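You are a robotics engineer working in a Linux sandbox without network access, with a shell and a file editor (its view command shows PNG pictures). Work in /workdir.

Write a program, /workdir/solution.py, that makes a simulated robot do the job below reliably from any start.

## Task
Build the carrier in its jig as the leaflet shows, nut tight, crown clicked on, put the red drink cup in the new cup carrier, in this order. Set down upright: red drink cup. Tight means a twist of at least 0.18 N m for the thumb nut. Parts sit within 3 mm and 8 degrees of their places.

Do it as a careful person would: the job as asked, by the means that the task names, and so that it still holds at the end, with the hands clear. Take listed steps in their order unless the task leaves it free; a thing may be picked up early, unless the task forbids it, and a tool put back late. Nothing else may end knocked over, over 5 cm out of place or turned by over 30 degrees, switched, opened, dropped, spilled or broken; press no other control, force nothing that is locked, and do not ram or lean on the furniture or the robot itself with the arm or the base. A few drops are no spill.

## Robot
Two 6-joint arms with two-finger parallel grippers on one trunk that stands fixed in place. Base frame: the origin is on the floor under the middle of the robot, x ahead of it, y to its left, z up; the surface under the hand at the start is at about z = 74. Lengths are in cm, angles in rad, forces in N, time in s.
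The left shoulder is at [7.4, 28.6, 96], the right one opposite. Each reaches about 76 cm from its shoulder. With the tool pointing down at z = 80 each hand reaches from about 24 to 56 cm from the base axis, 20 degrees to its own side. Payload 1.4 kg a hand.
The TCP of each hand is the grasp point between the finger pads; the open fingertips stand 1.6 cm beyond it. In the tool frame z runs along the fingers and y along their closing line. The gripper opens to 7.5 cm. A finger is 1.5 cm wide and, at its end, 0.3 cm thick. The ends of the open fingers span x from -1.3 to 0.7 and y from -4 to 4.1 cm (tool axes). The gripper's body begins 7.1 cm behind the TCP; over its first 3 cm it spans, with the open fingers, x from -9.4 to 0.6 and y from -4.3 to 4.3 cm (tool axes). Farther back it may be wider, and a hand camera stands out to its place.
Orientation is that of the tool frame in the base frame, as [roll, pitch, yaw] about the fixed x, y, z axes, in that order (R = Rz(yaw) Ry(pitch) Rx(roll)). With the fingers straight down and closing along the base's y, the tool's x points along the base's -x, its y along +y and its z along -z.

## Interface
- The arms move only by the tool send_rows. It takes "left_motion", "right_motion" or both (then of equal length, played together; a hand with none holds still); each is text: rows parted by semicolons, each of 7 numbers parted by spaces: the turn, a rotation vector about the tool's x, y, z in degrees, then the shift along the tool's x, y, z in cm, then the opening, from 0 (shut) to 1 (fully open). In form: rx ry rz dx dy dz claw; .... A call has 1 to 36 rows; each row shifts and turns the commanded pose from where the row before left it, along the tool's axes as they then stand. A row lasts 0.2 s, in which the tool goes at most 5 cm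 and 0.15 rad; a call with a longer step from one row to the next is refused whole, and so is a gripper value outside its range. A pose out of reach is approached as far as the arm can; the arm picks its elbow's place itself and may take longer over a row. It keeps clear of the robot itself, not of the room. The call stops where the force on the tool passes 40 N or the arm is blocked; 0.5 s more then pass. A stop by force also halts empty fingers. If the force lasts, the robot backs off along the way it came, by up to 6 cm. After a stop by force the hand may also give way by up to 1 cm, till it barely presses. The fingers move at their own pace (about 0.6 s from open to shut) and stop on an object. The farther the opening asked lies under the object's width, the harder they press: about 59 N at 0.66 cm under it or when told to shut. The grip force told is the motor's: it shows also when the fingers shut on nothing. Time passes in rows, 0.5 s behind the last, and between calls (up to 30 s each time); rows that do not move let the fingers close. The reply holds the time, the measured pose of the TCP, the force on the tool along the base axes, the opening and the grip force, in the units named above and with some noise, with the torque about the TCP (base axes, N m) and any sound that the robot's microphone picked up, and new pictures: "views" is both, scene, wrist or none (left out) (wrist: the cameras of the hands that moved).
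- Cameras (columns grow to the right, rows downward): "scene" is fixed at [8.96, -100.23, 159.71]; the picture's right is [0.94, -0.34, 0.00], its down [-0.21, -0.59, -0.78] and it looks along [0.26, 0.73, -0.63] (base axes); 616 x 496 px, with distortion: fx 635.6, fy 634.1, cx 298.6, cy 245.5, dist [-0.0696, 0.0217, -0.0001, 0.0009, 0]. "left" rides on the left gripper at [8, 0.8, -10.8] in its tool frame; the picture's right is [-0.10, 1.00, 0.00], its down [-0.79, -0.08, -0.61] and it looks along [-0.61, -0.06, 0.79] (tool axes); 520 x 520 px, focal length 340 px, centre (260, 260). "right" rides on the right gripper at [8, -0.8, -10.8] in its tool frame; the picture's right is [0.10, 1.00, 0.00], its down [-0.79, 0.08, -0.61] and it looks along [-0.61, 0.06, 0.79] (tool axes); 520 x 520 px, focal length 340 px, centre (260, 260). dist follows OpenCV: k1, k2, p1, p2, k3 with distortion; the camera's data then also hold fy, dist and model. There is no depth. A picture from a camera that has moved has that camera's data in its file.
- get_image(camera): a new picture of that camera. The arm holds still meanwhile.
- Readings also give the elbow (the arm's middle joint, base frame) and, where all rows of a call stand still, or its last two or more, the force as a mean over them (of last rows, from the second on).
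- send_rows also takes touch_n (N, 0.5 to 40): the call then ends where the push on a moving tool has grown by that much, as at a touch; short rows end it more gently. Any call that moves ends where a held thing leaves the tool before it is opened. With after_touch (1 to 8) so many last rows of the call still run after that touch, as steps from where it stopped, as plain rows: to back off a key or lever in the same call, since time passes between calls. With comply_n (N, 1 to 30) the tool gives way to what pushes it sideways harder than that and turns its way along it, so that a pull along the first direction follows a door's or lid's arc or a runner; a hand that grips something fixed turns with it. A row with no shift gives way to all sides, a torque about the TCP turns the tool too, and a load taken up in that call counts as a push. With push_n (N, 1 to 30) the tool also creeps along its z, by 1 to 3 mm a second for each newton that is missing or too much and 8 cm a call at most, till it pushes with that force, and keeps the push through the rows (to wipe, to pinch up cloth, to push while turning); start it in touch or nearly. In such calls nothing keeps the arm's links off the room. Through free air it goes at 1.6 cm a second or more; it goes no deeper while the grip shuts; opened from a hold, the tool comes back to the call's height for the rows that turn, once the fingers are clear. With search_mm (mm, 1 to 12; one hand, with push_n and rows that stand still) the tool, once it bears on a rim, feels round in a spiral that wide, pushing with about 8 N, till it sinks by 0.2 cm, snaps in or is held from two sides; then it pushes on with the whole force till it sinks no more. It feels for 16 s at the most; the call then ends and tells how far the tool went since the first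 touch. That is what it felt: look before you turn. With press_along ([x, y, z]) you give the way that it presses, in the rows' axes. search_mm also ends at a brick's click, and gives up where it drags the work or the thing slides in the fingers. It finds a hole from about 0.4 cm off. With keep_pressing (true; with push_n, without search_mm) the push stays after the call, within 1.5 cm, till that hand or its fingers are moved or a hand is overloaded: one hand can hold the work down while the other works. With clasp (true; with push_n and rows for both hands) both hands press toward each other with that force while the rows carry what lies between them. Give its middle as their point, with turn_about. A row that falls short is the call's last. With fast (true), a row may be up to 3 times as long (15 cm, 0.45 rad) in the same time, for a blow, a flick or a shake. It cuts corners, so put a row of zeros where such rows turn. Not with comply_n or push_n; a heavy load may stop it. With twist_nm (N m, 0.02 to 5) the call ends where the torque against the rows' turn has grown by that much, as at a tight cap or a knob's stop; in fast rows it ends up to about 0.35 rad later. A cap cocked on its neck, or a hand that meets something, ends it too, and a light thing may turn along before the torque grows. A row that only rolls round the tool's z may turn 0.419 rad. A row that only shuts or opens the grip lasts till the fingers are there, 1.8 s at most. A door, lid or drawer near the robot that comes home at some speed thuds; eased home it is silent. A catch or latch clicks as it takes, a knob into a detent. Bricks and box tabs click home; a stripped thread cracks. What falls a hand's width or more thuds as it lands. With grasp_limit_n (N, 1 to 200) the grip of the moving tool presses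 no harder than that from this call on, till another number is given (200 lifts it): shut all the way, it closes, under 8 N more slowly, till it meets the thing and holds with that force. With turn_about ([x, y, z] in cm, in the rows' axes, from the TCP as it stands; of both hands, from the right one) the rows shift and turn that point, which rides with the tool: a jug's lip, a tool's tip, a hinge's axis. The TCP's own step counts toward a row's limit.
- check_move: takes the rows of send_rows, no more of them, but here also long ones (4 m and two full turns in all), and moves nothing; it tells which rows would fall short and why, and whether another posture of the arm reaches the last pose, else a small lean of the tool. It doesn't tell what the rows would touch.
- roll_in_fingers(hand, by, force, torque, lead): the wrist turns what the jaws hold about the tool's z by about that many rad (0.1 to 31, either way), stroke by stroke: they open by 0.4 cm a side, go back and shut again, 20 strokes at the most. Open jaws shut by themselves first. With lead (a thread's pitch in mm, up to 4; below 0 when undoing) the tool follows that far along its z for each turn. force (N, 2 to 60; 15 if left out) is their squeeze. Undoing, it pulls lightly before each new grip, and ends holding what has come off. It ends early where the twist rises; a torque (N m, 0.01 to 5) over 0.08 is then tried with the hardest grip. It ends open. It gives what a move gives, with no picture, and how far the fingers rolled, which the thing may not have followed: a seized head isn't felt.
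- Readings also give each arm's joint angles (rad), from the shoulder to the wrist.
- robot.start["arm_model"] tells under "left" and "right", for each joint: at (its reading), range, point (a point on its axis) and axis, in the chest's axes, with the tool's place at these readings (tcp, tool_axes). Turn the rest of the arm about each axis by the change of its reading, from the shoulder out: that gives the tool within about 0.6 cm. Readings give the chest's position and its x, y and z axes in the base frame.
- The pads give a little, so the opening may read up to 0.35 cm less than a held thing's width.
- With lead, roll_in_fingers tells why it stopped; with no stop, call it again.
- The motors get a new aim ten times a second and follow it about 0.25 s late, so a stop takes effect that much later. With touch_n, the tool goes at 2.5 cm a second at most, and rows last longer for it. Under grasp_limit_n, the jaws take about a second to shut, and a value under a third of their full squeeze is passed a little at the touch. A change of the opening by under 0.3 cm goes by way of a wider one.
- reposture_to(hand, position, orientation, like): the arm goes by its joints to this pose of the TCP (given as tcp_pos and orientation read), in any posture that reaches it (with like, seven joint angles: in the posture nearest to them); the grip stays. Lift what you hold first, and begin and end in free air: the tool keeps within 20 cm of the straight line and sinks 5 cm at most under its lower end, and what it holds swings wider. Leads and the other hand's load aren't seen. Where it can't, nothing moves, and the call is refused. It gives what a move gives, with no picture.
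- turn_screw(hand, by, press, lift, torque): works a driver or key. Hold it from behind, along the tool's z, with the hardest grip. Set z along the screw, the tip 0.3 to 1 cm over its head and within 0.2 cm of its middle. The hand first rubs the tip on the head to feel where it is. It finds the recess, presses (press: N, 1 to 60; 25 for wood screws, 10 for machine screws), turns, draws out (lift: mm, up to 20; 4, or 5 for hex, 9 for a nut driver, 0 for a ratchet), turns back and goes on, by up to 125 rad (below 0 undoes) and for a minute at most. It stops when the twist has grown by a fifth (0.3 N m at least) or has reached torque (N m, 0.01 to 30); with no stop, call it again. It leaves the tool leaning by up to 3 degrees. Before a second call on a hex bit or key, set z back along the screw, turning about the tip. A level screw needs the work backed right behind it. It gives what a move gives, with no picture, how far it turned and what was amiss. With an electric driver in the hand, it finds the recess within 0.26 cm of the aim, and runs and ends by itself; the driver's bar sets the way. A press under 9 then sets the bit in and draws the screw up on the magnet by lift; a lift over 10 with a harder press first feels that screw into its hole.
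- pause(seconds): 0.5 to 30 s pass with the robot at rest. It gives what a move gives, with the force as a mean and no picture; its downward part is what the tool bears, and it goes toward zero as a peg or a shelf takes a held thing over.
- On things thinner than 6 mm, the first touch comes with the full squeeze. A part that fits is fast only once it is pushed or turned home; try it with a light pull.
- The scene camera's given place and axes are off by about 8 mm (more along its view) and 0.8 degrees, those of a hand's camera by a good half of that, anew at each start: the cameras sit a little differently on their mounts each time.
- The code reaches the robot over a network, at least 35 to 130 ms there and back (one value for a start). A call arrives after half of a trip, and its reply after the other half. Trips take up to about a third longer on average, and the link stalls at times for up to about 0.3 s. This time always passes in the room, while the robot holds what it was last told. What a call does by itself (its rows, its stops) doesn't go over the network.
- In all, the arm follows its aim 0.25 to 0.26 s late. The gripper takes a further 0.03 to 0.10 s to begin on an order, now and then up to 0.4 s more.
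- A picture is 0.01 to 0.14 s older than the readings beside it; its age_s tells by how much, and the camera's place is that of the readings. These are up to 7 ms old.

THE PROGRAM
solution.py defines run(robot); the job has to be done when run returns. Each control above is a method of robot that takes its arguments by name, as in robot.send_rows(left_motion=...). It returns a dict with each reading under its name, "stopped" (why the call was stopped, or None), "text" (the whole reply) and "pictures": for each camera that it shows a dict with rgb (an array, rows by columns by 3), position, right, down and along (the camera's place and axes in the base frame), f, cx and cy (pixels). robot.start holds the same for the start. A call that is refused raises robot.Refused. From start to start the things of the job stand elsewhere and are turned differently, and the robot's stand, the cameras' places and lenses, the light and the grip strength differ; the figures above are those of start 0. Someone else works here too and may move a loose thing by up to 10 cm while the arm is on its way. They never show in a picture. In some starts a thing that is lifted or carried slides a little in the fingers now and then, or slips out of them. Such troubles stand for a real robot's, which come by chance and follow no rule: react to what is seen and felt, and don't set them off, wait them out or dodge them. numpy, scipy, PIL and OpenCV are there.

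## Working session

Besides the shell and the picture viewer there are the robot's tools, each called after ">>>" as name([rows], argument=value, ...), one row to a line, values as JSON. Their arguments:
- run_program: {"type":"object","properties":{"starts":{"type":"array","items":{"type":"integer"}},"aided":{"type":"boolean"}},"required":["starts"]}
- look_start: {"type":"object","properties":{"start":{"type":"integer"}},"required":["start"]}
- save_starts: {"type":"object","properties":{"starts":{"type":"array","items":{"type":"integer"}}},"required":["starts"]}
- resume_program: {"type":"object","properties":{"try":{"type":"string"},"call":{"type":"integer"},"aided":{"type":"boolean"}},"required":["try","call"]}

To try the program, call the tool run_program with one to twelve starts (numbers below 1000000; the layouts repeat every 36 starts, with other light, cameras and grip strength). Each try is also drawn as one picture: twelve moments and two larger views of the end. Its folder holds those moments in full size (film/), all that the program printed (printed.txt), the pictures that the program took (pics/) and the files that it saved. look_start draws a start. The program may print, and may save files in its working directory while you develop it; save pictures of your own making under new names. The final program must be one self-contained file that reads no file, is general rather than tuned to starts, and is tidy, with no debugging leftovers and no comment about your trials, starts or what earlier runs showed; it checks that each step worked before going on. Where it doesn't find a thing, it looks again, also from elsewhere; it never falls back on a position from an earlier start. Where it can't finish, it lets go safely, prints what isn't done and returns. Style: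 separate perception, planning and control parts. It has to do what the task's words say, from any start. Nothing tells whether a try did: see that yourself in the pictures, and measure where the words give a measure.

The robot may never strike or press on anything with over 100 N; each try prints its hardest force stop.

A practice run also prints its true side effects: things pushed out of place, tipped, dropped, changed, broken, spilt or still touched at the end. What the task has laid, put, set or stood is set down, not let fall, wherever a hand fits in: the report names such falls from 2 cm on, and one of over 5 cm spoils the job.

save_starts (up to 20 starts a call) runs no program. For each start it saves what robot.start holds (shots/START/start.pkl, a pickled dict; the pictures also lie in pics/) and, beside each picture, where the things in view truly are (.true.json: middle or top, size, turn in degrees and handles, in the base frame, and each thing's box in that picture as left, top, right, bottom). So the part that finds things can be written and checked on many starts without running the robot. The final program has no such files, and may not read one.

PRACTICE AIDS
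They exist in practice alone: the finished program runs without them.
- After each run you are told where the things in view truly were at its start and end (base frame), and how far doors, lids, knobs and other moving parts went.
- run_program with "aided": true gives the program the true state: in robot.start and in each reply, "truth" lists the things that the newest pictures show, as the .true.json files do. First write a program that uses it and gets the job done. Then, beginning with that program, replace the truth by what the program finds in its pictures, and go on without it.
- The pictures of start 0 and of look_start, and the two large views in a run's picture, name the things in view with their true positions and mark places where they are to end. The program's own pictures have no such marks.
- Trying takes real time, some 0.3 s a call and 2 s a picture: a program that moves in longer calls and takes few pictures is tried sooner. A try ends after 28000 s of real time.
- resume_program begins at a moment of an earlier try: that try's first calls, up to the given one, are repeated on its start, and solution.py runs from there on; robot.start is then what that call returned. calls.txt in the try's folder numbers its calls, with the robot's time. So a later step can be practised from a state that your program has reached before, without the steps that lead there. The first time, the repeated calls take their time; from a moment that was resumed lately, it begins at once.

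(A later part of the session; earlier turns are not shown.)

```bash
cd /workdir; cat src/45_sight.py
```

```text
# ======================================================================================
# Perception: following known things and finding the others
# ======================================================================================

class Sight:
    """Reads pictures into the estimate."""

    SUPPORT = {"sole": 0.6, "crown": 0.55, "cup": 0.55, "nut": 0.55, "jig": 0.58}

    def __init__(self, estimate):
        self.estimate = estimate

    def read(self, picture, empty=False):
        """Follow all known things. Tells for each whether it is at its place; None if it is out of view."""
        if empty:
            self.calibrate(picture)
        picture.mask_gripper(self.estimate.mount(picture.hand))
        picture.mask_deck(self.estimate.camera(picture.hand))
        self.align(picture)
        seen = {thing: self.follow(picture, thing) for thing in self.estimate.known()}
        for thing, there in seen.items():
            if there is not None:
                thing.misses = 0 if there else thing.misses + 1
        return seen

    def edges(self, picture, thing, place, solids=None):
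        estimate = self.estimate
        camera = estimate.camera(picture.hand)
        eye = apply(inverse(place), camera[:3, 3])
        contours = [contour for solid in solids or thing.shape.solids for contour in solid.contours(eye)]
        blockers, ray = [(thing.shape, place)], unit(camera[:3, 3] - place[:3, 3])
        for other in estimate.known():
            where = estimate.place(other)
            apart = np.linalg.norm(np.cross(where[:3, 3] - place[:3, 3], ray))
            if other is not thing and not other.shape.flat and \
                    apart < 1.4 * (thing.shape.radius + other.shape.radius) + other.shape.height:
                blockers.append((other.shape, where))
        return Edges(picture, camera, contours, place, blockers)

    def in_view(self, picture, thing):
        place = self.estimate.place(thing)
        local = apply(inverse(self.estimate.camera(picture.hand)), place[:3, 3])
        return (abs(local[:2]).max() < 0.8 * local[2] + 1.5 * thing.shape.radius and np.linalg.norm(local) < 62
                and self.edges(picture, thing, place).share > 0.2)

    def floor(self, picture, point, radius):
        """The covariance of what one fit gets wrong however many edges it has."""
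        sight = point - self.estimate.camera(picture.hand)[:3, 3]
        pixel = np.linalg.norm(sight) / picture.focal
        floor = np.diag([(0.6 * pixel / radius) ** 2] * 3 + [(0.2 * pixel) ** 2] * 3)
        floor[3:, 3:] += np.outer(sight, sight) * (0.2 * pixel / radius) ** 2
        return floor

    def calibrate(self, picture):
        """Find from the empty fingers' contours how the camera sits on its hand."""
        estimate, hand, contours = self.estimate, picture.hand, []
        for finger in finger_contours(hand, picture.width):
            middle = finger[[1, 2, 5]].mean(0)
            for a, b, count in zip(finger, finger[1:], (12, 10, 2, 4, 8, 8)):
                points = a + (np.arange(count)[:, None] + 0.5) / count * (b - a)
                out = (a + b) / 2 - middle if count < 5 else np.sign(middle[1]) * (1 if a[0] > 0 else -1) * Y
                contours.append((points, np.tile(b - a, (count, 1)), np.tile(out, (count, 1)), "dark", 1.0))
        tool, camera = estimate.tool(hand), estimate.camera(hand)
        rows = estimate.tool_rows(hand, tool[:3, 3]) - estimate.camera_rows(hand, tool[:3, 3])
        root = np.linalg.cholesky(estimate.doubt(rows) + self.floor(picture, tool[:3, 3], 4.0))
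        fit = fit_edges(lambda twist: Edges(picture, camera, contours, nudged(tool, twist), masked=False), root)
        if fit and fit.support > 0.6 and fit.surprise < 30:
            estimate.absorb(rows, root, fit)

    def align(self, picture):
        """Set the camera roughly right on all large things at once, so that none is mistaken alone."""
        estimate = self.estimate
        things = [thing for thing in estimate.known() if thing.shape.radius > 4 and not thing.holder
                  and not thing.misses and self.in_view(picture, thing)]
        if len(things) < 2:
            return
        origin = things[0].pose[:3, 3]
        rows = estimate.thing_rows(things[0]) - estimate.camera_rows(picture.hand, origin)
        if not things[0].shape.period:
            rows[2] = estimate.thing_rows(estimate["jig"])[2] - estimate.camera_rows(picture.hand, origin)[2]

        def edges_at(twist):
            move = nudged(pose(origin), twist) @ pose(-origin)
            first, *others = [self.edges(picture, thing, move @ thing.pose) for thing in things]
            return first.join(others, origin + twist[3:])

        fit = fit_edges(edges_at, np.linalg.cholesky(2 * estimate.doubt(rows) + self.floor(picture, origin, 5.0)))
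        if fit and fit.support > 0.5:
            estimate.impose(rows, fit.twist, [0.4 * DEG] * 3 + [0.12] * 3, wary=False)

    def match(self, picture, thing):
        estimate = self.estimate
        place = estimate.place(thing)
        rows = estimate.thing_rows(thing) - estimate.camera_rows(picture.hand, place[:3, 3])
        root = np.linalg.cholesky(estimate.doubt(rows) + self.floor(picture, place[:3, 3], thing.shape.radius))
        return rows, root, fit_edges(lambda twist: self.edges(picture, thing, nudged(place, twist)), root)

    def convincing(self, thing, fit):
        return fit is not None and fit.support > self.SUPPORT.get(thing.name, 0.65) and fit.surprise < 28

    def follow(self, picture, thing):
        if not self.in_view(picture, thing):
            return None
        rows, root, fit = self.match(picture, thing)
        if thing.name == "sole" and not (thing.built or thing.holder) and fit and self.orient(picture, thing, fit):
            rows, root, fit = self.match(picture, thing)
        if fit is None or fit.share < 0.2:
            return None
        if not self.convincing(thing, fit) and fit.share > 0.45:
            before = self.estimate.covariance.copy()
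            self.estimate.loosen(thing, [1.5 * DEG] * 3 + [0.2] * 3)
            rows, root, wider = self.match(picture, thing)
            if self.convincing(thing, wider) and wider.support > min(fit.support + 0.1, 0.8):
                fit = wider
            else:
                self.estimate.covariance = before
        if self.convincing(thing, fit):
            self.estimate.absorb(rows, root, fit)
            thing.sightings += 1
            if not (thing.built or thing.holder or thing.shape.flat):
                self.rest(thing)
            return True
        distance = np.linalg.norm((self.estimate.place(thing) - self.estimate.camera(picture.hand))[:3, 3])
        plain = fit.share > 0.45 and distance < 30 + 6 * thing.shape.radius
        return False if plain else None

    def orient(self, picture, thing, fit):
        """A round thing's narrow key is easily mistaken, so try it at all headings. True if another is better."""
        place, keys = nudged(thing.pose, fit.twist), [s for s in thing.shape.solids if not s.outline.radius]
        turns, scores = np.arange(0, 360, 2) * DEG, []
        for turn in turns:
            edges = self.edges(picture, thing, place @ pose(turn=rot(turn * Z)), keys)
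            offsets, clear = edges.measure(2.5) if len(edges.points) else (0, np.zeros(0))
            scores.append(edges.weights @ (clear * np.exp(-(offsets / 1.8) ** 2) - 0.3))
        best = int(np.argmax(scores))
        log("    orient", round(turns[best] / DEG), scores[best], scores[0])  #D
        if scores[best] < max(scores[-1], *scores[:2]) + 1.5:
            return False
        self.estimate.loosen(thing, [0, 0, 2 * DEG, 0.1, 0.1, 0])
        thing.pose = thing.pose @ pose(turn=rot(turns[best] * Z + fit.twist[2] * Z))
        return True

    def rest(self, thing):
        """A loose thing that seems to rest flat on the table or a board is taken to do so."""
        estimate, shape, levels = self.estimate, thing.shape, [TABLE]
        for other in estimate.known():
            point = apply(inverse(other.pose), thing.pose[:3, 3]) * [1, 1, 0]
            if other.built and gap(other.pose, thing.pose) < other.shape.radius + shape.radius:
                return
            if other.shape.flat and other.shape.solids[0].depth(point + 0.6 * Z) > -0.3:
                top = TABLE + other.shape.height
                levels = [top, top + {"washer": 0.8, "magnet": -0.8}.get(thing.kind, 0)]
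        rows, axis = estimate.thing_rows(thing), thing.pose[:3, 2]
        if shape.waist and abs(axis[2]) < 0.5:
            tilts, slant, foot = np.cross(axis, Z)[None], -axis[2:], thing.pose[2, 3] - shape.radius
        else:
            tilts, slant = np.eye(3)[:2], np.cross(axis, Z)[:2] * np.sign(axis[2])
            foot = thing.pose[2, 3] - shape.height * (axis[2] < 0)
        doubt, misses = np.sqrt(estimate.doubt(rows)[5, 5]), np.array(levels) - foot
        miss = misses[abs(misses).argmin()]
        if np.linalg.norm(slant) < 4 * DEG + 0.1 / shape.radius and doubt < 0.25 and abs(miss) < 0.15 + 2 * doubt:
            estimate.impose(np.vstack([tilts @ rows[:3], rows[5]]), np.r_[slant, miss],
                            [0.3 * DEG] * len(slant) + [0.03], wary=False)

    # ---- finding

    def spots(self, picture, thing):
        """Places (x, y, z, heading) where the thing may show."""
        camera, shape, spots = self.estimate.camera(picture.hand), thing.shape, []
        if thing.last is not None and shape.radius > 3 and not shape.flat and self.over_jig(thing.last):
            spots = [(*thing.last[:2, 3], z, heading(thing.last))
                     for z in np.arange(TABLE + 1.5, min(thing.last[2, 3] + 0.6, TABLE + 8), 1.0)]
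        if not shape.colour:
            return spots + self.scan(picture, thing)
        ranked, middle = [], shape.height * (0.6 if thing.name == "cup" else 0.3)
        for pixel, area in picture.blobs(shape.colour):
            ends = [picture.on_level(camera, pixel, TABLE + middle + z) for z in (7.0, 0.7)]
            if ends[0] is None or np.linalg.norm(ends[1] - camera[:3, 3]) > 52 + shape.radius or area <= 25:
                continue
            for point in self.landings(thing, np.linspace(*ends, 43) - middle * Z):
                size = np.sqrt(area / np.pi) * apply(inverse(camera), point)[2] / picture.focal / shape.radius
                if (0.35 if shape.radius > 3 else 0.5) < size < 1.9:
                    ranked.append((abs(np.log(size)), (*point, 0.0)))
        return spots + [spot for _, spot in sorted(ranked)[:5]]

    def over_jig(self, place):
        jig = self.estimate["jig"]
        return jig.pose is not None and gap(place, jig.pose) < jig.shape.radius + 2

    def landings(self, thing, line):
        """The points of a falling line at which a small stray part would rest on what is built, else its end."""
        inside = np.zeros(len(line), bool)
        if thing.last is not None and thing.shape.radius < 3:
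            for other in self.estimate.known():
                for solid in other.shape.solids if other.built else ():
                    inside |= solid.depth(apply(inverse(other.pose), line)) > 0
        return line[1:][inside[1:] & ~inside[:-1]][:3] if inside.any() else line[-1:]

    def scan(self, picture, thing):
        """Slide the thing's edges over all of the table that the picture shows."""
        shape, camera, found = thing.shape, self.estimate.camera(picture.hand), []
        step, tile = (0.6, 12.0) if shape.flat else (0.35, 7.0)
        line = np.arange(-tile / 2, tile / 2, step)
        shifts = np.array(np.meshgrid(line, line, 0)).reshape(3, -1).T
        turns = np.arange(-shape.period / 2, shape.period / 2, 0.9 / shape.radius) if shape.period else [0]
        for x, y in itertools.product(np.arange(22, 76, tile), np.arange(-60, 64, tile)):
            middle = np.array([x, y, TABLE + (0 if shape.flat else 0.8)])
            if np.linalg.norm(middle - camera[:3, 3]) > 54 or not picture.shows(picture.project(camera, middle + shifts[::7])).any():
                continue
            for turn in turns:
                place = pose(middle, rot(turn * Z))
                eye = apply(inverse(place), camera[:3, 3])
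                contours = [contour for solid in shape.solids for contour in solid.contours(eye)]
                edges = Edges(picture, camera, contours, place, masked=False)
                if edges.share > 0.4:
                    score = edges.scan(shifts, 48) * edges.share ** 0.5
                    found.append((score.max(), (*(middle + shifts[score.argmax()]), turn)))
        spots = []
        for score, spot in sorted(found, reverse=True):
            if score > 0.25 and len(spots) < 4 and not self.taken(thing, pose(spot[:3])) and \
                    all(np.hypot(spot[0] - other[0], spot[1] - other[1]) > 1.5 for other in spots):
                spots.append(spot)
        return spots

    def guesses(self, thing, spot):
        """Poses in which a thing may rest at a spot, each with its spread."""
        (x, y, z, turn), shape = spot, thing.shape
        tilt, rise = {"cup": (1, 0.4), "crown": (6, 0.6), "washer": (2, 0.7)}.get(thing.kind, (2, 0.6))
        if shape.flat:
            z, tilt, rise = TABLE, 0.1, 0.03
        elif z < TABLE + 1:
            z += {"cup": -0.6, "washer": 0.9}.get(thing.kind, 0)
        else:
            tilt = 7
        sideways = 0.2 * shape.radius if shape.colour else 0.4 if z < TABLE + 1 else 0.8
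        spread = np.array([tilt * DEG, tilt * DEG, 8 * DEG if shape.period else 1e-3, sideways, sideways, rise])
        headings = {"sole": np.arange(-180, 180, 45) * DEG, "jig": np.array([0, -25, 25]) * DEG}.get(thing.kind, [turn])
        found = [(pose((x, y, z), rot(angle * Z)), spread) for angle in headings]
        if shape.waist:
            if not shape.reversible:
                found.append((pose((x, y, z + shape.height), rot(np.pi * X)), spread))
            for angle in np.arange(0, 180 if shape.reversible else 360, 45) * DEG:
                lying = pose((x, y, z + shape.radius), rot(angle * Z) @ rot(np.pi / 2 * Y))
                found.append((lying @ pose(-shape.waist * Z), spread + [0, 0, 14 * DEG, 0, 0, 0]))
        return found

    def overlap(self, picture, thing, place):
        """How well a thing's silhouette and the patch of its colour cover each other."""
        camera, drawn = self.estimate.camera(picture.hand), np.zeros_like(picture.free)
        for solid in thing.shape.solids:
            rims = picture.project(camera, apply(place, np.vstack([solid.rim(z)[0] for z in (solid.bottom, solid.top)])))
            cv2.fillConvexPoly(drawn, cv2.convexHull(np.round(rims).astype(np.int32)), 1)
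        near = cv2.dilate(drawn, np.ones((1 + int(0.8 * np.sqrt(drawn.sum())),) * 2, np.uint8)) & picture.free
        coloured, drawn = picture.tone(thing.shape.colour)[near > 0] > 0.4, drawn[near > 0] > 0
        return (coloured & drawn).sum() / max((coloured | drawn).sum(), 1)

    def candidates(self, picture, thing, spots):
        """The convincing fits at these spots, best first: (merit, pose, the guess, its spread)."""
        estimate, hand, found = self.estimate, picture.hand, []
        for place, spread in [guess for spot in spots for guess in self.guesses(thing, spot)]:
            if self.taken(thing, place):
                continue
            sight, slide = place[:3, 3] - estimate.camera(hand)[:3, 3], np.eye(6)
            slide[3:, 3:] = np.outer(sight / min(sight[2], -0.3 * np.linalg.norm(sight)), Z)
            doubt = estimate.doubt(estimate.camera_rows(hand, place[:3, 3])) + np.diag(spread ** 2)
            doubt = slide @ doubt @ slide.T + np.diag(spread ** 2 * [0, 0, 0, 1, 1, 0])
            fit = fit_edges(lambda twist: self.edges(picture, thing, nudged(place, twist)), np.linalg.cholesky(doubt))
            if self.convincing(thing, fit) and fit.share > 0.45:
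                fitted = nudged(place, fit.twist)
                merit = fit.merit
                if thing.shape.waist:
                    faint_collar = 0.06 * (fitted[2, 2] < -0.8)
                    merit += self.overlap(picture, thing, fitted) - 0.2 * fit.share + faint_collar
                found.append((merit, fitted, place, spread))
        return sorted(found, key=lambda candidate: -candidate[0])

    def adopt(self, picture, thing, fitted, place, spread):
        """Begin anew with a thing at a fitted pose. False if it does not hold up."""
        estimate, resting = self.estimate, [0, 1, 5]
        estimate.set(thing, fitted, [0.5, 0.5, 0.5, 8, 8, 8])
        rows = estimate.thing_rows(thing) - estimate.camera_rows(picture.hand, fitted[:3, 3])
        estimate.impose(rows, np.zeros(6), [0.1 / thing.shape.radius ** 0.5] * 3 + [0.3, 0.3, 0.3 + 0.5 / thing.shape.radius])
        estimate.impose(estimate.thing_rows(thing)[resting], twist_between(thing.pose, place)[resting], spread[resting])
        if not self.follow(picture, thing):
            thing.pose = None
        return thing.pose is not None

    def find(self, picture, thing):
        """Look for a thing all over the picture."""
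        found = self.candidates(picture, thing, self.spots(picture, thing))
        return bool(found) and self.adopt(picture, thing, *found[0][1:])

    def review(self, picture, thing):
        """From nearby, check which way up a part is that may topple."""
        waist, foot = apply(thing.pose, thing.shape.waist * Z), apply(thing.pose, thing.shape.points)[:, 2].min()
        found = self.candidates(picture, thing, [(*waist[:2], foot, 0.0)])
        likeness = [fitted[:3, 2] @ thing.pose[:3, 2] for _, fitted, *_ in found]
        alike = [merit for (merit, *_), like in zip(found, likeness) if (abs(like) if thing.shape.reversible else like) > 0.9]
        log("    review", [(round(c[0], 2), round(like, 1)) for c, like in zip(found, likeness)][:4])  #D
        if found and found[0][0] > max(alike, default=0) + 0.03:
            self.adopt(picture, thing, *found[0][1:])

    def taken(self, thing, place):
        """Whether a place is off the table or holds another thing. A stray part may lie on what is built."""
        if not (14 < place[0, 3] < 78 and abs(place[1, 3]) < 68):
            return True
        for other in self.estimate.known():
            beneath = other.built and thing.last is not None and other.shape is not thing.shape
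            if other is not thing and not other.holder and not beneath and other.shape.flat == thing.shape.flat and \
                    gap(place, other.pose) < 0.75 * (other.shape.radius + thing.shape.radius) + 0.3:
                return True
        return False
```

```bash
cd /workdir; cat src/50_plan.py
```

```text
# ======================================================================================
# Planning: grips, free paths and places to look from
# ======================================================================================

TIP = np.array([0.05, 0.0, 1.7])


@dataclass
class Grip:
    """tool is the tool's pose in the part's frame; the widths are the part's and the fingers' beside it."""
    tool: np.ndarray
    width: float
    approach: float
    release: float
    cost: float = 0.0


def make_grip(point, yaw, pitch, roll, *widths, cost=0.0):
    """The fingertips meet at point; roll leans the closing line."""
    turn = rot(yaw * DEG * Z) @ rot(roll * DEG * X) @ pointing(0, pitch * DEG)
    point = rot(yaw * DEG * Z) @ point
    return Grip(pose(point - turn @ TIP, turn), *widths, cost + (pitch / 22) ** 2 + (pitch < 0) * 0.3)


def grips(kind):
    """All the ways to hold a part. Round parts get one heading here, as any other is alike."""
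    pitches, sides = range(-27, 39, 5), (-1, 1)
    table = {
        "sole": [((0, 0, 0.7), yaw, 0, *((1.55, 3.6, 2.6) if yaw % 180 else (2.15, 4.2, 3.2))) for yaw in (0, 90, -90)],
        "ballast": [((0, 0, 0.05), yaw, 0, 5.2, 7.0, 6.2) for yaw in (90, -90)],
        "magnet": [((0, 0, 1.0), 0, 0, 1.6, 3.4, 2.0)],
        "shell": [((0, 5.16 * side, 2.65), 0, 0, 0.4, 2.0, 1.4) for side in sides],
        "washer": [((0, 0, -0.3), 0, 0, 3.2, 5.0, 4.0)],
        "nut": [((0, 0, 0.35), 0, 0, 2.6, 4.4, 3.4)],
        "crown": [((0, 3.6 * side, 2.75), 0, -19 * side, 0.9, 2.6, 2.0) for side in sides],
        "cup": [((0, 3.6 * side, 6.7), 0, -8 * side, 0.5, 3.0, 2.4) for side in sides],
    }
    return [make_grip(np.array(point), yaw, pitch, roll, *widths)
            for point, yaw, roll, *widths in table[kind] for pitch in pitches]


def gripper_points(hand, width):
    """Points on the fingers, the gripper's body and the camera, in tool axes."""
    points = []
    for z in (1.7, 1.2, 0.7, 0.2, -0.4, -1.0, -1.8, -2.7, -3.8, -5.0):
        back = np.interp(z, (-5, -2.7, 0.25, 1.7), (-6.3, -4.4, -1.96, -0.57))
        thick = np.interp(z, (-5, -1, 1.7), (2.4, 0.78, 0.32))
        for x in np.linspace(back, 0.5, 3 + int(-back / 1.2)):
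            points += [(x, side * (width / 2 + y), z) for side in (-1, 1) for y in (0, thick)]
    points += itertools.product((-9.4, -6, -3, 0.6), (-4.6, -1.5, 1.5, 4.6), (-7.1, -10))
    return np.vstack([points, camera_mount(hand)[:3, 3] + list(itertools.product((-2, 2), repeat=3))])


@dataclass
class Move:
    """One way to carry a part: who holds it how, and how its frame is spun about its axis at both ends."""
    hand: str
    grip: Grip
    lift_spin: float
    set_spin: float
    cost: float


class Planner:
    RISE = 6.0
    APRON = 14.5  # so far in front of the jig's middle there is table to stand things on
    LEANS = np.array([43, 36, 25, 0, -20, -29, -35]) * DEG
    YAWS = np.arange(-180, 180, 20) * DEG

    def __init__(self, estimate):
        self.estimate, self.margin = estimate, 0.3

    def clearance(self, points, ignore=(), table=True):
        """How far these points (base frame) stay from the table and all resting things."""
        points = points.reshape(-1, 3)
        least = points[:, 2].min() - TABLE if table else 9.0
        for shape, place in [(t.shape, t.pose) for t in self.estimate.known() if not t.holder and t not in ignore]:
            near = points[(points[:, 2] < place[2, 3] + shape.height + 3)
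                          & (np.hypot(*(points[:, :2] - place[:2, 3]).T) < 1.45 * shape.radius + 4)]
            if len(near):
                local = apply(inverse(place), near)
                least = min(least, *(-solid.depth(local).max() for solid in shape.solids))
        return least

    def room(self, hand, joints):
        """The angle left to the joints' limits or, at 10 cm a radian, to the robot's body."""
        kinematics = self.estimate.kinematics[hand]
        return np.minimum(kinematics.room(joints), np.nan_to_num(kinematics.body_gap(kinematics.forward(joints)) - self.margin) / 10)

    def strain(self, hand, tools):
        """How awkward tool poses are for an arm; infinite where it cannot take them."""
        joints = self.estimate.readings(hand, tools)
        room = self.room(hand, joints)
        stretch = np.maximum(1.0 - joints[..., 2], 0)
        eyes = (tools @ camera_mount(hand))[..., :3, 3]
        blind = behind_deck(eyes, (tools @ pose(TIP))[..., :3, 3] - eyes, 1.0)
        cost = 5 * stretch ** 2 + 0.25 * joints[..., 5] ** 2 + 2 * (joints[..., 4] - np.pi / 2) ** 2 + blind
        return np.where(room > 0.05, cost + 0.05 / (abs(room) + 0.02), np.inf)

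    def easiest(self, hand, tools, thing, width, need, extra=0.0):
        """Of a stack of tool poses at a thing, the cost and the index of the easiest one to come down on."""
        costs = self.strain(hand, tools) + extra
        costs += 0.15 * sum(self.strain(hand, shifted(tools, share * self.RISE * Z)) for share in (0.5, 1))
        points, best = gripper_points(hand, width), (np.inf, 0)
        for i in np.argsort(costs):
            if costs[i] >= best[0]:
                break
            swept = apply(tools[i], points) + np.array([0, 0.8, 2])[:, None, None] * Z
            room = self.clearance(swept[swept[..., 2] > swept[0, :, 2].min() + 0.3], [thing])
            if room > need:
                best = min(best, (costs[i] + 6 * max(0.5 - room, 0), i))
        return best

    def spins(self, thing, lifting):
        """The turns about its axis that leave a thing as it is. The washer's ledge leaves room on two sides only."""
        board = self.estimate["crown board"]
        board = board.last if board.pose is None else board.pose
        if thing.name == "washer" and lifting and board is not None and thing.pose[2, 3] > TABLE + 0.9 and gap(thing.pose, board) < 13:
            return heading(board) - heading(thing.pose) + np.array([0, -12, 12, -24, 24, 180, 168, 192]) * DEG
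        return np.arange(0, 2 * np.pi - 1e-6, thing.shape.period or 10 * DEG)

    def moves(self, thing, start, goal):
        """The ways to carry a thing from start to goal in one grip, best first."""
        found, lifts, sets = [], self.spins(thing, True), self.spins(thing, False)
        starts, goals = (np.array([spun(place, spin) for spin in spins]) for place, spins in ((start, lifts), (goal, sets)))
        for hand, grip in itertools.product(HANDS, grips(thing.kind)):
            cost, first = self.easiest(hand, starts @ grip.tool, thing, grip.approach, 0.1)
            if cost < np.inf:
                more, last = self.easiest(hand, goals @ grip.tool, thing, grip.release, 0.0)
                if more < np.inf:
                    found.append(Move(hand, grip, lifts[first], sets[last], 0.5 * cost + more + grip.cost))
        return sorted(found, key=lambda move: move.cost)

    def free_spots(self, thing, near, count):
        """Some points of the bare table, between its edge and the leaflet; the roomiest and nearest first."""
        spots, chosen, reach, middle = [], [], thing.shape.radius + 1.0, self.estimate["jig"].pose[0, 3]
        ring = np.vstack([circle(radius).points[::3] for radius in (0.4 * reach, reach)])
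        ring = np.c_[ring, np.full(len(ring), 0.6)]
        for x, y in itertools.product(np.arange(max(25, middle - self.APRON), middle + 3, 2.0), np.arange(-44, 45, 2.0)):
            room = self.clearance(ring + (x, y, TABLE), [thing], table=False)
            if room > 0.5:
                spots.append((np.hypot(x - near[0], y - near[1]) + 4 * max(3 - room, 0), x, y))
        for _, x, y in sorted(spots):
            if len(chosen) < count and all(np.hypot(x - other[0], y - other[1]) > 5 for other in chosen):
                chosen.append(np.array([x, y, TABLE]))
        return chosen

    def relay(self, thing, goal):
        """A move to a place on the table from which another grip or hand takes the thing to its goal."""
        options = []
        for spot in self.free_spots(thing, (36, goal[1, 3] / 2 + thing.pose[1, 3] / 4), 10):
            for turn in (heading(thing.pose), heading(goal))[:2 if thing.shape.period else 1]:
                place = pose(spot, rot(turn * Z))
                first = len(options) < 3 and gap(place, thing.pose) > 3 and self.moves(thing, thing.pose, place)
                second = first and self.moves(thing, place, goal)
                if second:
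                    options.append((first[0].cost + second[0].cost, first[0], place))
        return min(options, key=lambda option: option[0], default=(np.inf, None, None))

    def landings(self, thing, held, axes, spots):
        """Tool poses that put a held thing on the table: at each spot, with the given axes turned to each heading."""
        points = apply(pose(turn=axes) @ held, thing.shape.points)
        foot = np.r_[points.mean(0)[:2], points[:, 2].min()]
        return np.array([pose(spot, rot(yaw * Z)) @ pose(-foot, axes) for spot in spots for yaw in self.YAWS])

    def aside(self, thing):
        """A tool pose that sets a held thing down on the table, as level as can be; None if there is none."""
        tool, place = self.estimate.tool(thing.holder), self.estimate.place(thing)
        spots = self.free_spots(thing, place[:2, 3], 8)
        for share in (1, 0.5, 0) if spots else ():
            axes = rot(share * np.cross(place[:3, 2], Z)) @ tool[:3, :3]
            tools = self.landings(thing, thing.pose, axes, spots)
            far = 0.1 * np.linalg.norm(tools[:, :2, 3] - tool[:2, 3], axis=1)
            cost, best = self.easiest(thing.holder, tools, thing, 2 * thing.shape.radius * (thing.shape.radius < 4.5) + 2, 0.0, far)
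            if cost < np.inf:
                return tools[best]
        return None

    def leaning(self, thing, place, pitch, endwise=False):
        """Tool poses that take a toppled part across its waist, or end to end, with the hand leaning by pitch."""
        waist = apply(place, (thing.shape.height / 2 if endwise else thing.shape.waist) * Z)
        foot = apply(place, thing.shape.points)[:, 2].min()
        along, tools = np.arctan2(place[1, 2], place[0, 2]) + endwise * np.pi / 2, []
        for yaw in (along, along + np.pi) if abs(place[2, 2]) < 0.96 else self.YAWS:
            axes = pointing(yaw, pitch)
            tip = waist + 0.55 * axes[:, 2]
            tip[2] = max(tip[2], foot + 0.08 + 0.55 * abs(np.sin(pitch)))
            tools.append(pose(tip - axes @ TIP, axes))
        return np.array(tools)

    def toppled_grips(self, thing):
        """The grips that fit round a toppled part: (cost, hand, grip)."""
        for hand, pitch, endwise in itertools.product(HANDS, self.LEANS, (False, True)[:1 + (abs(thing.pose[2, 2]) < 0.3)]):
            tools = self.leaning(thing, thing.pose, pitch, endwise)
            width = thing.shape.height if endwise else 2 * thing.shape.radius
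            for group in tools[:, None] if len(tools) == 2 else [tools]:
                for spare in (1.6, 0.8):
                    cost, best = self.easiest(hand, group, thing, width + spare, 0.06 * spare)
                    if cost < np.inf:
                        grip = Grip(inverse(thing.pose) @ group[best], width, width + spare, width + 1.6)
                        yield cost + 3 * (1.6 - spare), hand, grip
                        break

    def tumble(self, thing):
        """A move that turns a toppled part toward upright by leaning the hand, and the tool's pose to let go at.

        One such move turns it by a quarter at most: from upside down onto its side, or from there upright.
        Where that cannot be, it brings the part to a roomier place."""
        options = []
        for (cost, hand, grip), last in itertools.product(self.toppled_grips(thing), self.LEANS):
            tilt = lean(pose(turn=pointing(0, last)) @ inverse(grip.tool)) / DEG
            tilt = min(tilt, 180 - tilt) if thing.shape.reversible else tilt
            left = tilt / 6 if tilt < 25 else 12 + abs(tilt - 90) / 6 if 70 < tilt < 108 else 30 if tilt > 170 else np.inf
            options.append((0.3 * cost + left, hand, grip, last, 70 < tilt < 108))
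        spots, best = self.free_spots(thing, (thing.pose[:2, 3] + (34, 0)) / 2, 8), (np.inf, None, None)
        for cost, hand, grip, last, lying in sorted(options, key=lambda option: option[0]):
            if cost >= best[0] or not spots:
                break
            held = inverse(grip.tool)
            tools = self.landings(thing, held, pointing(0, last), spots)
            more, index = self.easiest(hand, tools, thing, grip.release, 0.1, self.raising(thing, tools @ held) if lying else 0.0)
            if cost + 0.3 * more < best[0]:
                best = cost + 0.3 * more, Move(hand, grip, 0, 0, cost), tools[index]
        return best[1:]

    def raising(self, thing, places):
        """How awkward it would be to begin standing a part up that lies at each of these places."""
        tools = np.array([[self.leaning(thing, place, pitch)[side] for place in places] for pitch, side in ((36 * DEG, 1), (-35 * DEG, 0))])
        return np.min([self.strain(hand, stack) for hand in HANDS for stack in tools], axis=0)

    def stroke(self, place, height, busy):
        """A move that turns the fingertips clockwise about the vertical over a place, if as easy with the busy hand."""
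        found = []
        for hand, pitch, half in itertools.product(HANDS, range(0, 31, 2), (50 * DEG, 35 * DEG)):
            grip = make_grip(height * Z, 0, pitch, 0, 2.6, 4.2, 4.2)
            outward = np.arctan2(*(place[:3, 3] - self.estimate.kinematics[hand].base)[1::-1])
            tools = np.array([pose(place[:3, 3] + rise * Z, rot((outward + share * half) * Z)) @ grip.tool
                              for rise in (0, 3) for share in (-1, 0, 1)])
            cost = self.strain(hand, tools).mean() + (pitch / 10) ** 2 - half + 0.4 * (hand != busy)
            found.append(Move(hand, grip, outward + half, outward - half, cost))
        return min(found, key=lambda move: move.cost)

    def view(self, hand, point, distance, pitches=range(0, 36, 5), headings=(0, -20, 20, -45, 45)):
        """A tool pose whose camera has the point in the free part of its picture; None if there is none."""
        base = self.estimate.kinematics[hand].base
        outward, options = np.arctan2(*(point - base)[1::-1]), []
        for pitch, turn, far in itertools.product(pitches, headings, (1, 1.15, 1.35)):
            axes = pointing(outward + turn * DEG, pitch * DEG)
            eye = point - far * distance * axes @ [-np.sin(15 * DEG), 0, np.cos(15 * DEG)]
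            tool = pose(eye - axes @ camera_mount(hand)[:3, 3], axes)
            options.append((0.4 * self.strain(hand, tool) + (pitch / 20) ** 2 + (turn / 45) ** 2 + 5 * (far - 1), tool))
        for cost, tool in sorted(options, key=lambda option: option[0]):
            if cost < np.inf and self.clearance(apply(tool, gripper_points(hand, FULL_OPENING))) > 2.5:
                return tool
        return None

    def line(self, hand, start, goal, step=1.0):
        """Joint readings along the straight way between two tool poses."""
        twist = twist_between(start, goal)
        count = int(max(np.linalg.norm(twist[3:]), 25 * np.linalg.norm(twist[:3])) / step) + 1
        return self.estimate.readings(hand, np.array([nudged(start, twist * (i + 1) / count) for i in range(count)]))

    def across(self, hand, first, last, load):
        """Joint readings from one tool pose to another: by the joints, but with no dip and no tipping of the load."""
        estimate = self.estimate
        ends = estimate.readings(hand, np.array([first, last]))
        shares = np.linspace(0, 1, int(np.ptp(ends, axis=0).max() / 0.025) + 2)[:, None]
        plain = ends[0] + shares * (ends[1] - ends[0])
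        tools = estimate.tool(hand, plain)
        if load:
            axes = unit((first @ load.pose)[:3, 2] * (1 - shares) + (last @ load.pose)[:3, 2] * shares)
            for tool, axis in zip(tools, axes):
                tool[:3, :3] = rot(np.cross((tool @ load.pose)[:3, 2], axis)) @ tool[:3, :3]
        tools[:, 2, 3] = np.maximum(tools[:, 2, 3], first[2, 3] + shares[:, 0] * (last[2, 3] - first[2, 3]))
        level = estimate.readings(hand, tools)
        for share in (1, 0.5, 0):
            joints = plain + share * np.nan_to_num(level - plain)
            if (self.room(hand, joints) > -0.02).all() and abs(np.diff(joints, axis=0)).max() < 0.12:
                return joints
        return None

    def route(self, hand, goal, width):
        """Joint readings along a free way to a tool pose: up, across and down. None if there is none."""
        estimate = self.estimate
        start, body = estimate.tool(hand), gripper_points(hand, width)
        load = estimate.load(hand)
        if load:
            body = np.vstack([body, apply(load.pose, load.shape.points)])
        if self.room(hand, estimate.readings(hand, goal)) < -0.02:
            return None
        best = (-np.inf, None)
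        floors = [apply(end, body)[:, 2].min() for end in (start, goal)]
        wanted = min(1.5, *(0.8 * self.clearance(apply(end, body)) for end in (start, goal)))
        low = [0, 3.5, 5, 6.5, 8] if load or gap(start, goal) < 6 else []
        for level in TABLE + np.array(low + [10, 12, 15, 7, 0]):
            ends = [self.raised(hand, end, level - floor) for end, floor in zip((start, goal), floors)]
            across = self.across(hand, *ends, load)
            if across is None:
                continue
            tools, count = estimate.tool(hand, across), len(across)
            if load and load.name == "cup" and max(map(lean, tools @ load.pose)) > 16 * DEG:
                continue
            room = min(self.clearance(apply(tools[::2], body)),
                       self.clearance(apply(tools[count // 4:1 - count // 4 or None:2], body)) - (count > 8) * 0.5)
            path = np.vstack([self.line(hand, start, ends[0]), across, self.line(hand, ends[1], goal)])
            if np.isfinite(path).all() and room > best[0]:
                best = room, path
            if best[0] >= wanted:
                break
        return best[1] if best[0] > min(0.3, wanted) - 1e-3 else None

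    def raised(self, hand, tool, rise):
        """The tool lifted by up to rise, drawn in or out where the arm needs that."""
        inward = unit((self.estimate.kinematics[hand].base - tool[:3, 3]) * [1, 1, 0])
        for share, draw in itertools.product((1, 0.7, 0.4), (0, 0.4, 0.8, -0.4, -0.8)):
            higher = shifted(tool, share * max(rise, 0) * (Z + draw * inward))
            if self.room(hand, self.estimate.readings(hand, higher)) > 0.02:
                return higher
        return tool
```

```bash
cd /workdir; cat src/60_arm.py
```

```text
# ======================================================================================
# Control: one soft arm
# ======================================================================================

class Trouble(Exception):
    """A step did not work as planned."""


class Arm:
    """Drives an arm by its joints. Friction makes each joint stop short of its aim, so the aim leads by that lag."""

    LAG = np.array([0.35, 1.35, 0.9, 1.35, 0.95, 0.8]) * DEG
    STIFFNESS = np.array([80, 80, 80, 10, 10, 10.0])

    def __init__(self, robot, estimate, planner, hand):
        self.robot, self.estimate, self.planner, self.hand = robot, estimate, planner, hand
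        self.kinematics = estimate.kinematics[hand]
        self.aim, self.sure = self.kinematics.zero, False
        self.lag = {1: self.LAG.copy(), -1: self.LAG.copy()}
        self.opening, self.sounds = FULL_OPENING, []
        self.note(robot.start)

    @property
    def joints(self):
        return self.estimate.joints[self.hand]

    @property
    def tool(self):
        return self.estimate.tool(self.hand)

    def note(self, reply):
        self.reply = reply
        self.sounds += [str(reply["heard"])] if reply.get("heard") else []
        self.width, self.force = reply[f"{self.hand}_width"], np.array(reply[f"{self.hand}_force"])
        self.torque = np.array(reply[f"{self.hand}_torque"])
        self.estimate.moved(self.hand, np.array(reply[f"{self.hand}_joint angles"])[Kinematics.JOINTS])

    def call(self, control, **arguments):
        """Use one of the robot's controls. Where that is cut short, the robot's aim is no longer known."""
        try:
            self.note(getattr(self.robot, control)(**arguments))
            why = self.reply["stopped"] or next((key for key in self.reply if "out of reach" in key), None)
        except self.robot.Refused as refusal:
            why = str(refusal)
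        if why:
            self.aim, self.sure = self.joints, False
            self.planner.margin += 0.4 * ("out of reach" in why)
            raise Trouble(why)

    def send(self, aims, openings=None, **options):
        """Play joint aims, one a row."""
        openings = [self.opening] * len(aims) if openings is None else openings
        rows, last = [], self.kinematics.forward(self.aim)
        for aim, opening in zip(aims, openings):
            aim = np.clip(aim, self.kinematics.low + [0, 0, 0.27, 0, 0, 0] + 0.004, self.kinematics.high - 0.004)
            twist = twist_between(last, self.kinematics.forward(aim))
            count = int(max(np.linalg.norm(twist[:3]) / 0.125, np.linalg.norm(twist[3:]) / 4.1)) + 1
            for share in np.arange(1, count + 1) / count:
                tool = self.kinematics.forward(self.aim + share * (aim - self.aim))
                step, last = inverse(last) @ tool, tool
                numbers = [*rotvec(step) / DEG, *step[:3, 3], np.clip(opening / FULL_OPENING, 0, 1)]
                rows.append(" ".join(f"{number:.5f}" for number in numbers))
            self.aim, self.opening = aim, opening
        for first in range(0, len(rows), 36):
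            self.call("send_rows", **{f"{self.hand}_motion": ";".join(rows[first:first + 36])}, **options)

    def anchor(self):
        """Make the robot's aim known again, by sending it to where the arm is. Only in free air."""
        self.aim = np.clip(self.joints, self.kinematics.low + 0.02, self.kinematics.high - 0.02)
        tool = self.kinematics.forward(self.aim)
        self.call("reposture_to", hand=self.hand, position=tool[:3, 3].tolist(), like=np.insert(self.aim, 2, 0).tolist(),
                  orientation=Rotation.from_matrix(tool[:3, :3]).as_euler("xyz").tolist())
        self.sure = True

    def lead(self, path, least=0.1 * DEG):
        """The aims that draw the joints along a path, and the way that each joint last goes."""
        at, aim, way, aims = self.joints.copy(), self.aim.copy(), np.zeros(6), []
        for joints in path:
            for sign in (1, -1):
                going = sign * (joints - at) > least
                aim[going], at[going], way[going] = (joints + sign * self.lag[sign])[going], joints[going], sign
            aims.append(aim.copy())
        return aims, way

    def follow(self, path, hold=0, learn=True):
        """Go along joint readings, one a row."""
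        if not np.isfinite(path).all():
            raise Trouble("a pose is out of reach")
        before = self.joints
        aims, way = self.lead(path)
        self.send(aims + aims[-1:] * hold)
        if learn:
            for sign in (1, -1):
                seen = np.clip(sign * (self.aim - self.joints), -0.3 * DEG, 2.2 * self.LAG + 0.3 * DEG)
                moved = (way == sign) & (abs(self.joints - before) > 0.2 * DEG)
                self.lag[sign][moved] += 0.6 * (seen - self.lag[sign])[moved]
                stuck = (way == sign) & ~moved
                self.lag[sign][stuck] = np.minimum(self.lag[sign] + 0.08 * DEG, 2.2 * self.LAG + 0.3 * DEG)[stuck]

    def paced(self, path, speed):
        """The path thinned out to rows of about speed cm, with a gentle start and end."""
        path = np.vstack([self.joints, path])
        tools = [self.kinematics.forward(joints) for joints in path]
        twists = np.array([twist_between(a, b) for a, b in zip(tools, tools[1:])])
        lengths = np.maximum(np.linalg.norm(twists[:, 3:], axis=1), 28 * np.linalg.norm(twists[:, :3], axis=1)) + 1e-6
        ways = unit(twists[:, 3:])
        corners = np.r_[0, (ways[1:] * ways[:-1]).sum(1) < 0.7] * (lengths > 0.1)
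        along = np.r_[0, np.cumsum(lengths + 0.8 * speed * corners)]
        phase = np.linspace(0, 1, int(1.25 * along[-1] / speed) + 3)[1:]
        marks = along[-1] * (phase - 0.25 * np.sin(2 * np.pi * phase) / (2 * np.pi))
        return np.array([np.interp(marks, along, column) for column in path.T]).T

    def travel(self, goal, speed=3.0):
        """Go to a tool pose over whatever lies between."""
        if not self.sure:
            self.anchor()
        path = self.planner.route(self.hand, goal, max(self.width, self.opening))
        if path is None:
            raise Trouble("there is no free way")
        self.follow(self.paced(path, speed), hold=1)

    def slide(self, goal, speed=1.0, learn=True):
        """Go straight to a tool pose."""
        path = self.planner.line(self.hand, self.tool, goal, 0.5)
        if not np.isfinite(path).all():
            raise Trouble("a pose is out of reach")
        self.follow(self.paced(path, speed), hold=2, learn=learn)

    def step(self, goal, learn=True):
        self.follow(self.estimate.readings(self.hand, goal)[None], hold=2, learn=learn)

    def miss(self, goal, point):
        """From where the goal has a point of the tool to where that point is."""
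        return apply(self.tool, point) - apply(goal, point)

    def creep(self, goal, point, tolerance, tries=3):
        """Come down on a pose in short steps, so that no joint turns back, until a point of the tool is on its mark."""
        for attempt in range(tries):
            for rise in (0.9, 0.6, 0.35, 0.15, 0.0)[attempt == 0:]:
                self.step(shifted(goal, rise * Z))
            log("   creep", self.miss(goal, point) * 10)  #D
            if np.linalg.norm(self.miss(goal, point)[:2]) < tolerance:
                return

    def touch_down(self, goal, beyond=2.0):
        """Go down through a pose until something bears the tool or its load. False if nothing does."""
        self.slide(shifted(goal, 0.3 * Z), speed=0.6)
        for depth in np.arange(0.1, beyond, 0.25):
            self.step(shifted(goal, -depth * Z), learn=False)
            if self.miss(goal, TIP)[2] + depth > 0.6:
                return True
        return False

    def grip(self, opening, force=200):
        self.send([self.aim], [opening], grasp_limit_n=force)

    def push(self, force):
        """Lean on the fingertips with this much more force, by aiming the springy joints beyond them."""
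        tip = apply(self.kinematics.forward(self.joints), TIP)
        more = self.kinematics.jacobian(self.joints, tip)[3:].T @ force / 100 / self.STIFFNESS
        self.send([self.aim + share * more for share in (0.25, 0.5, 0.75, 1, 1, 1)])

    def picture(self):
        self.send([self.aim], views="wrist")
        return Picture(self.reply["pictures"][self.hand], self.hand, self.width)
```

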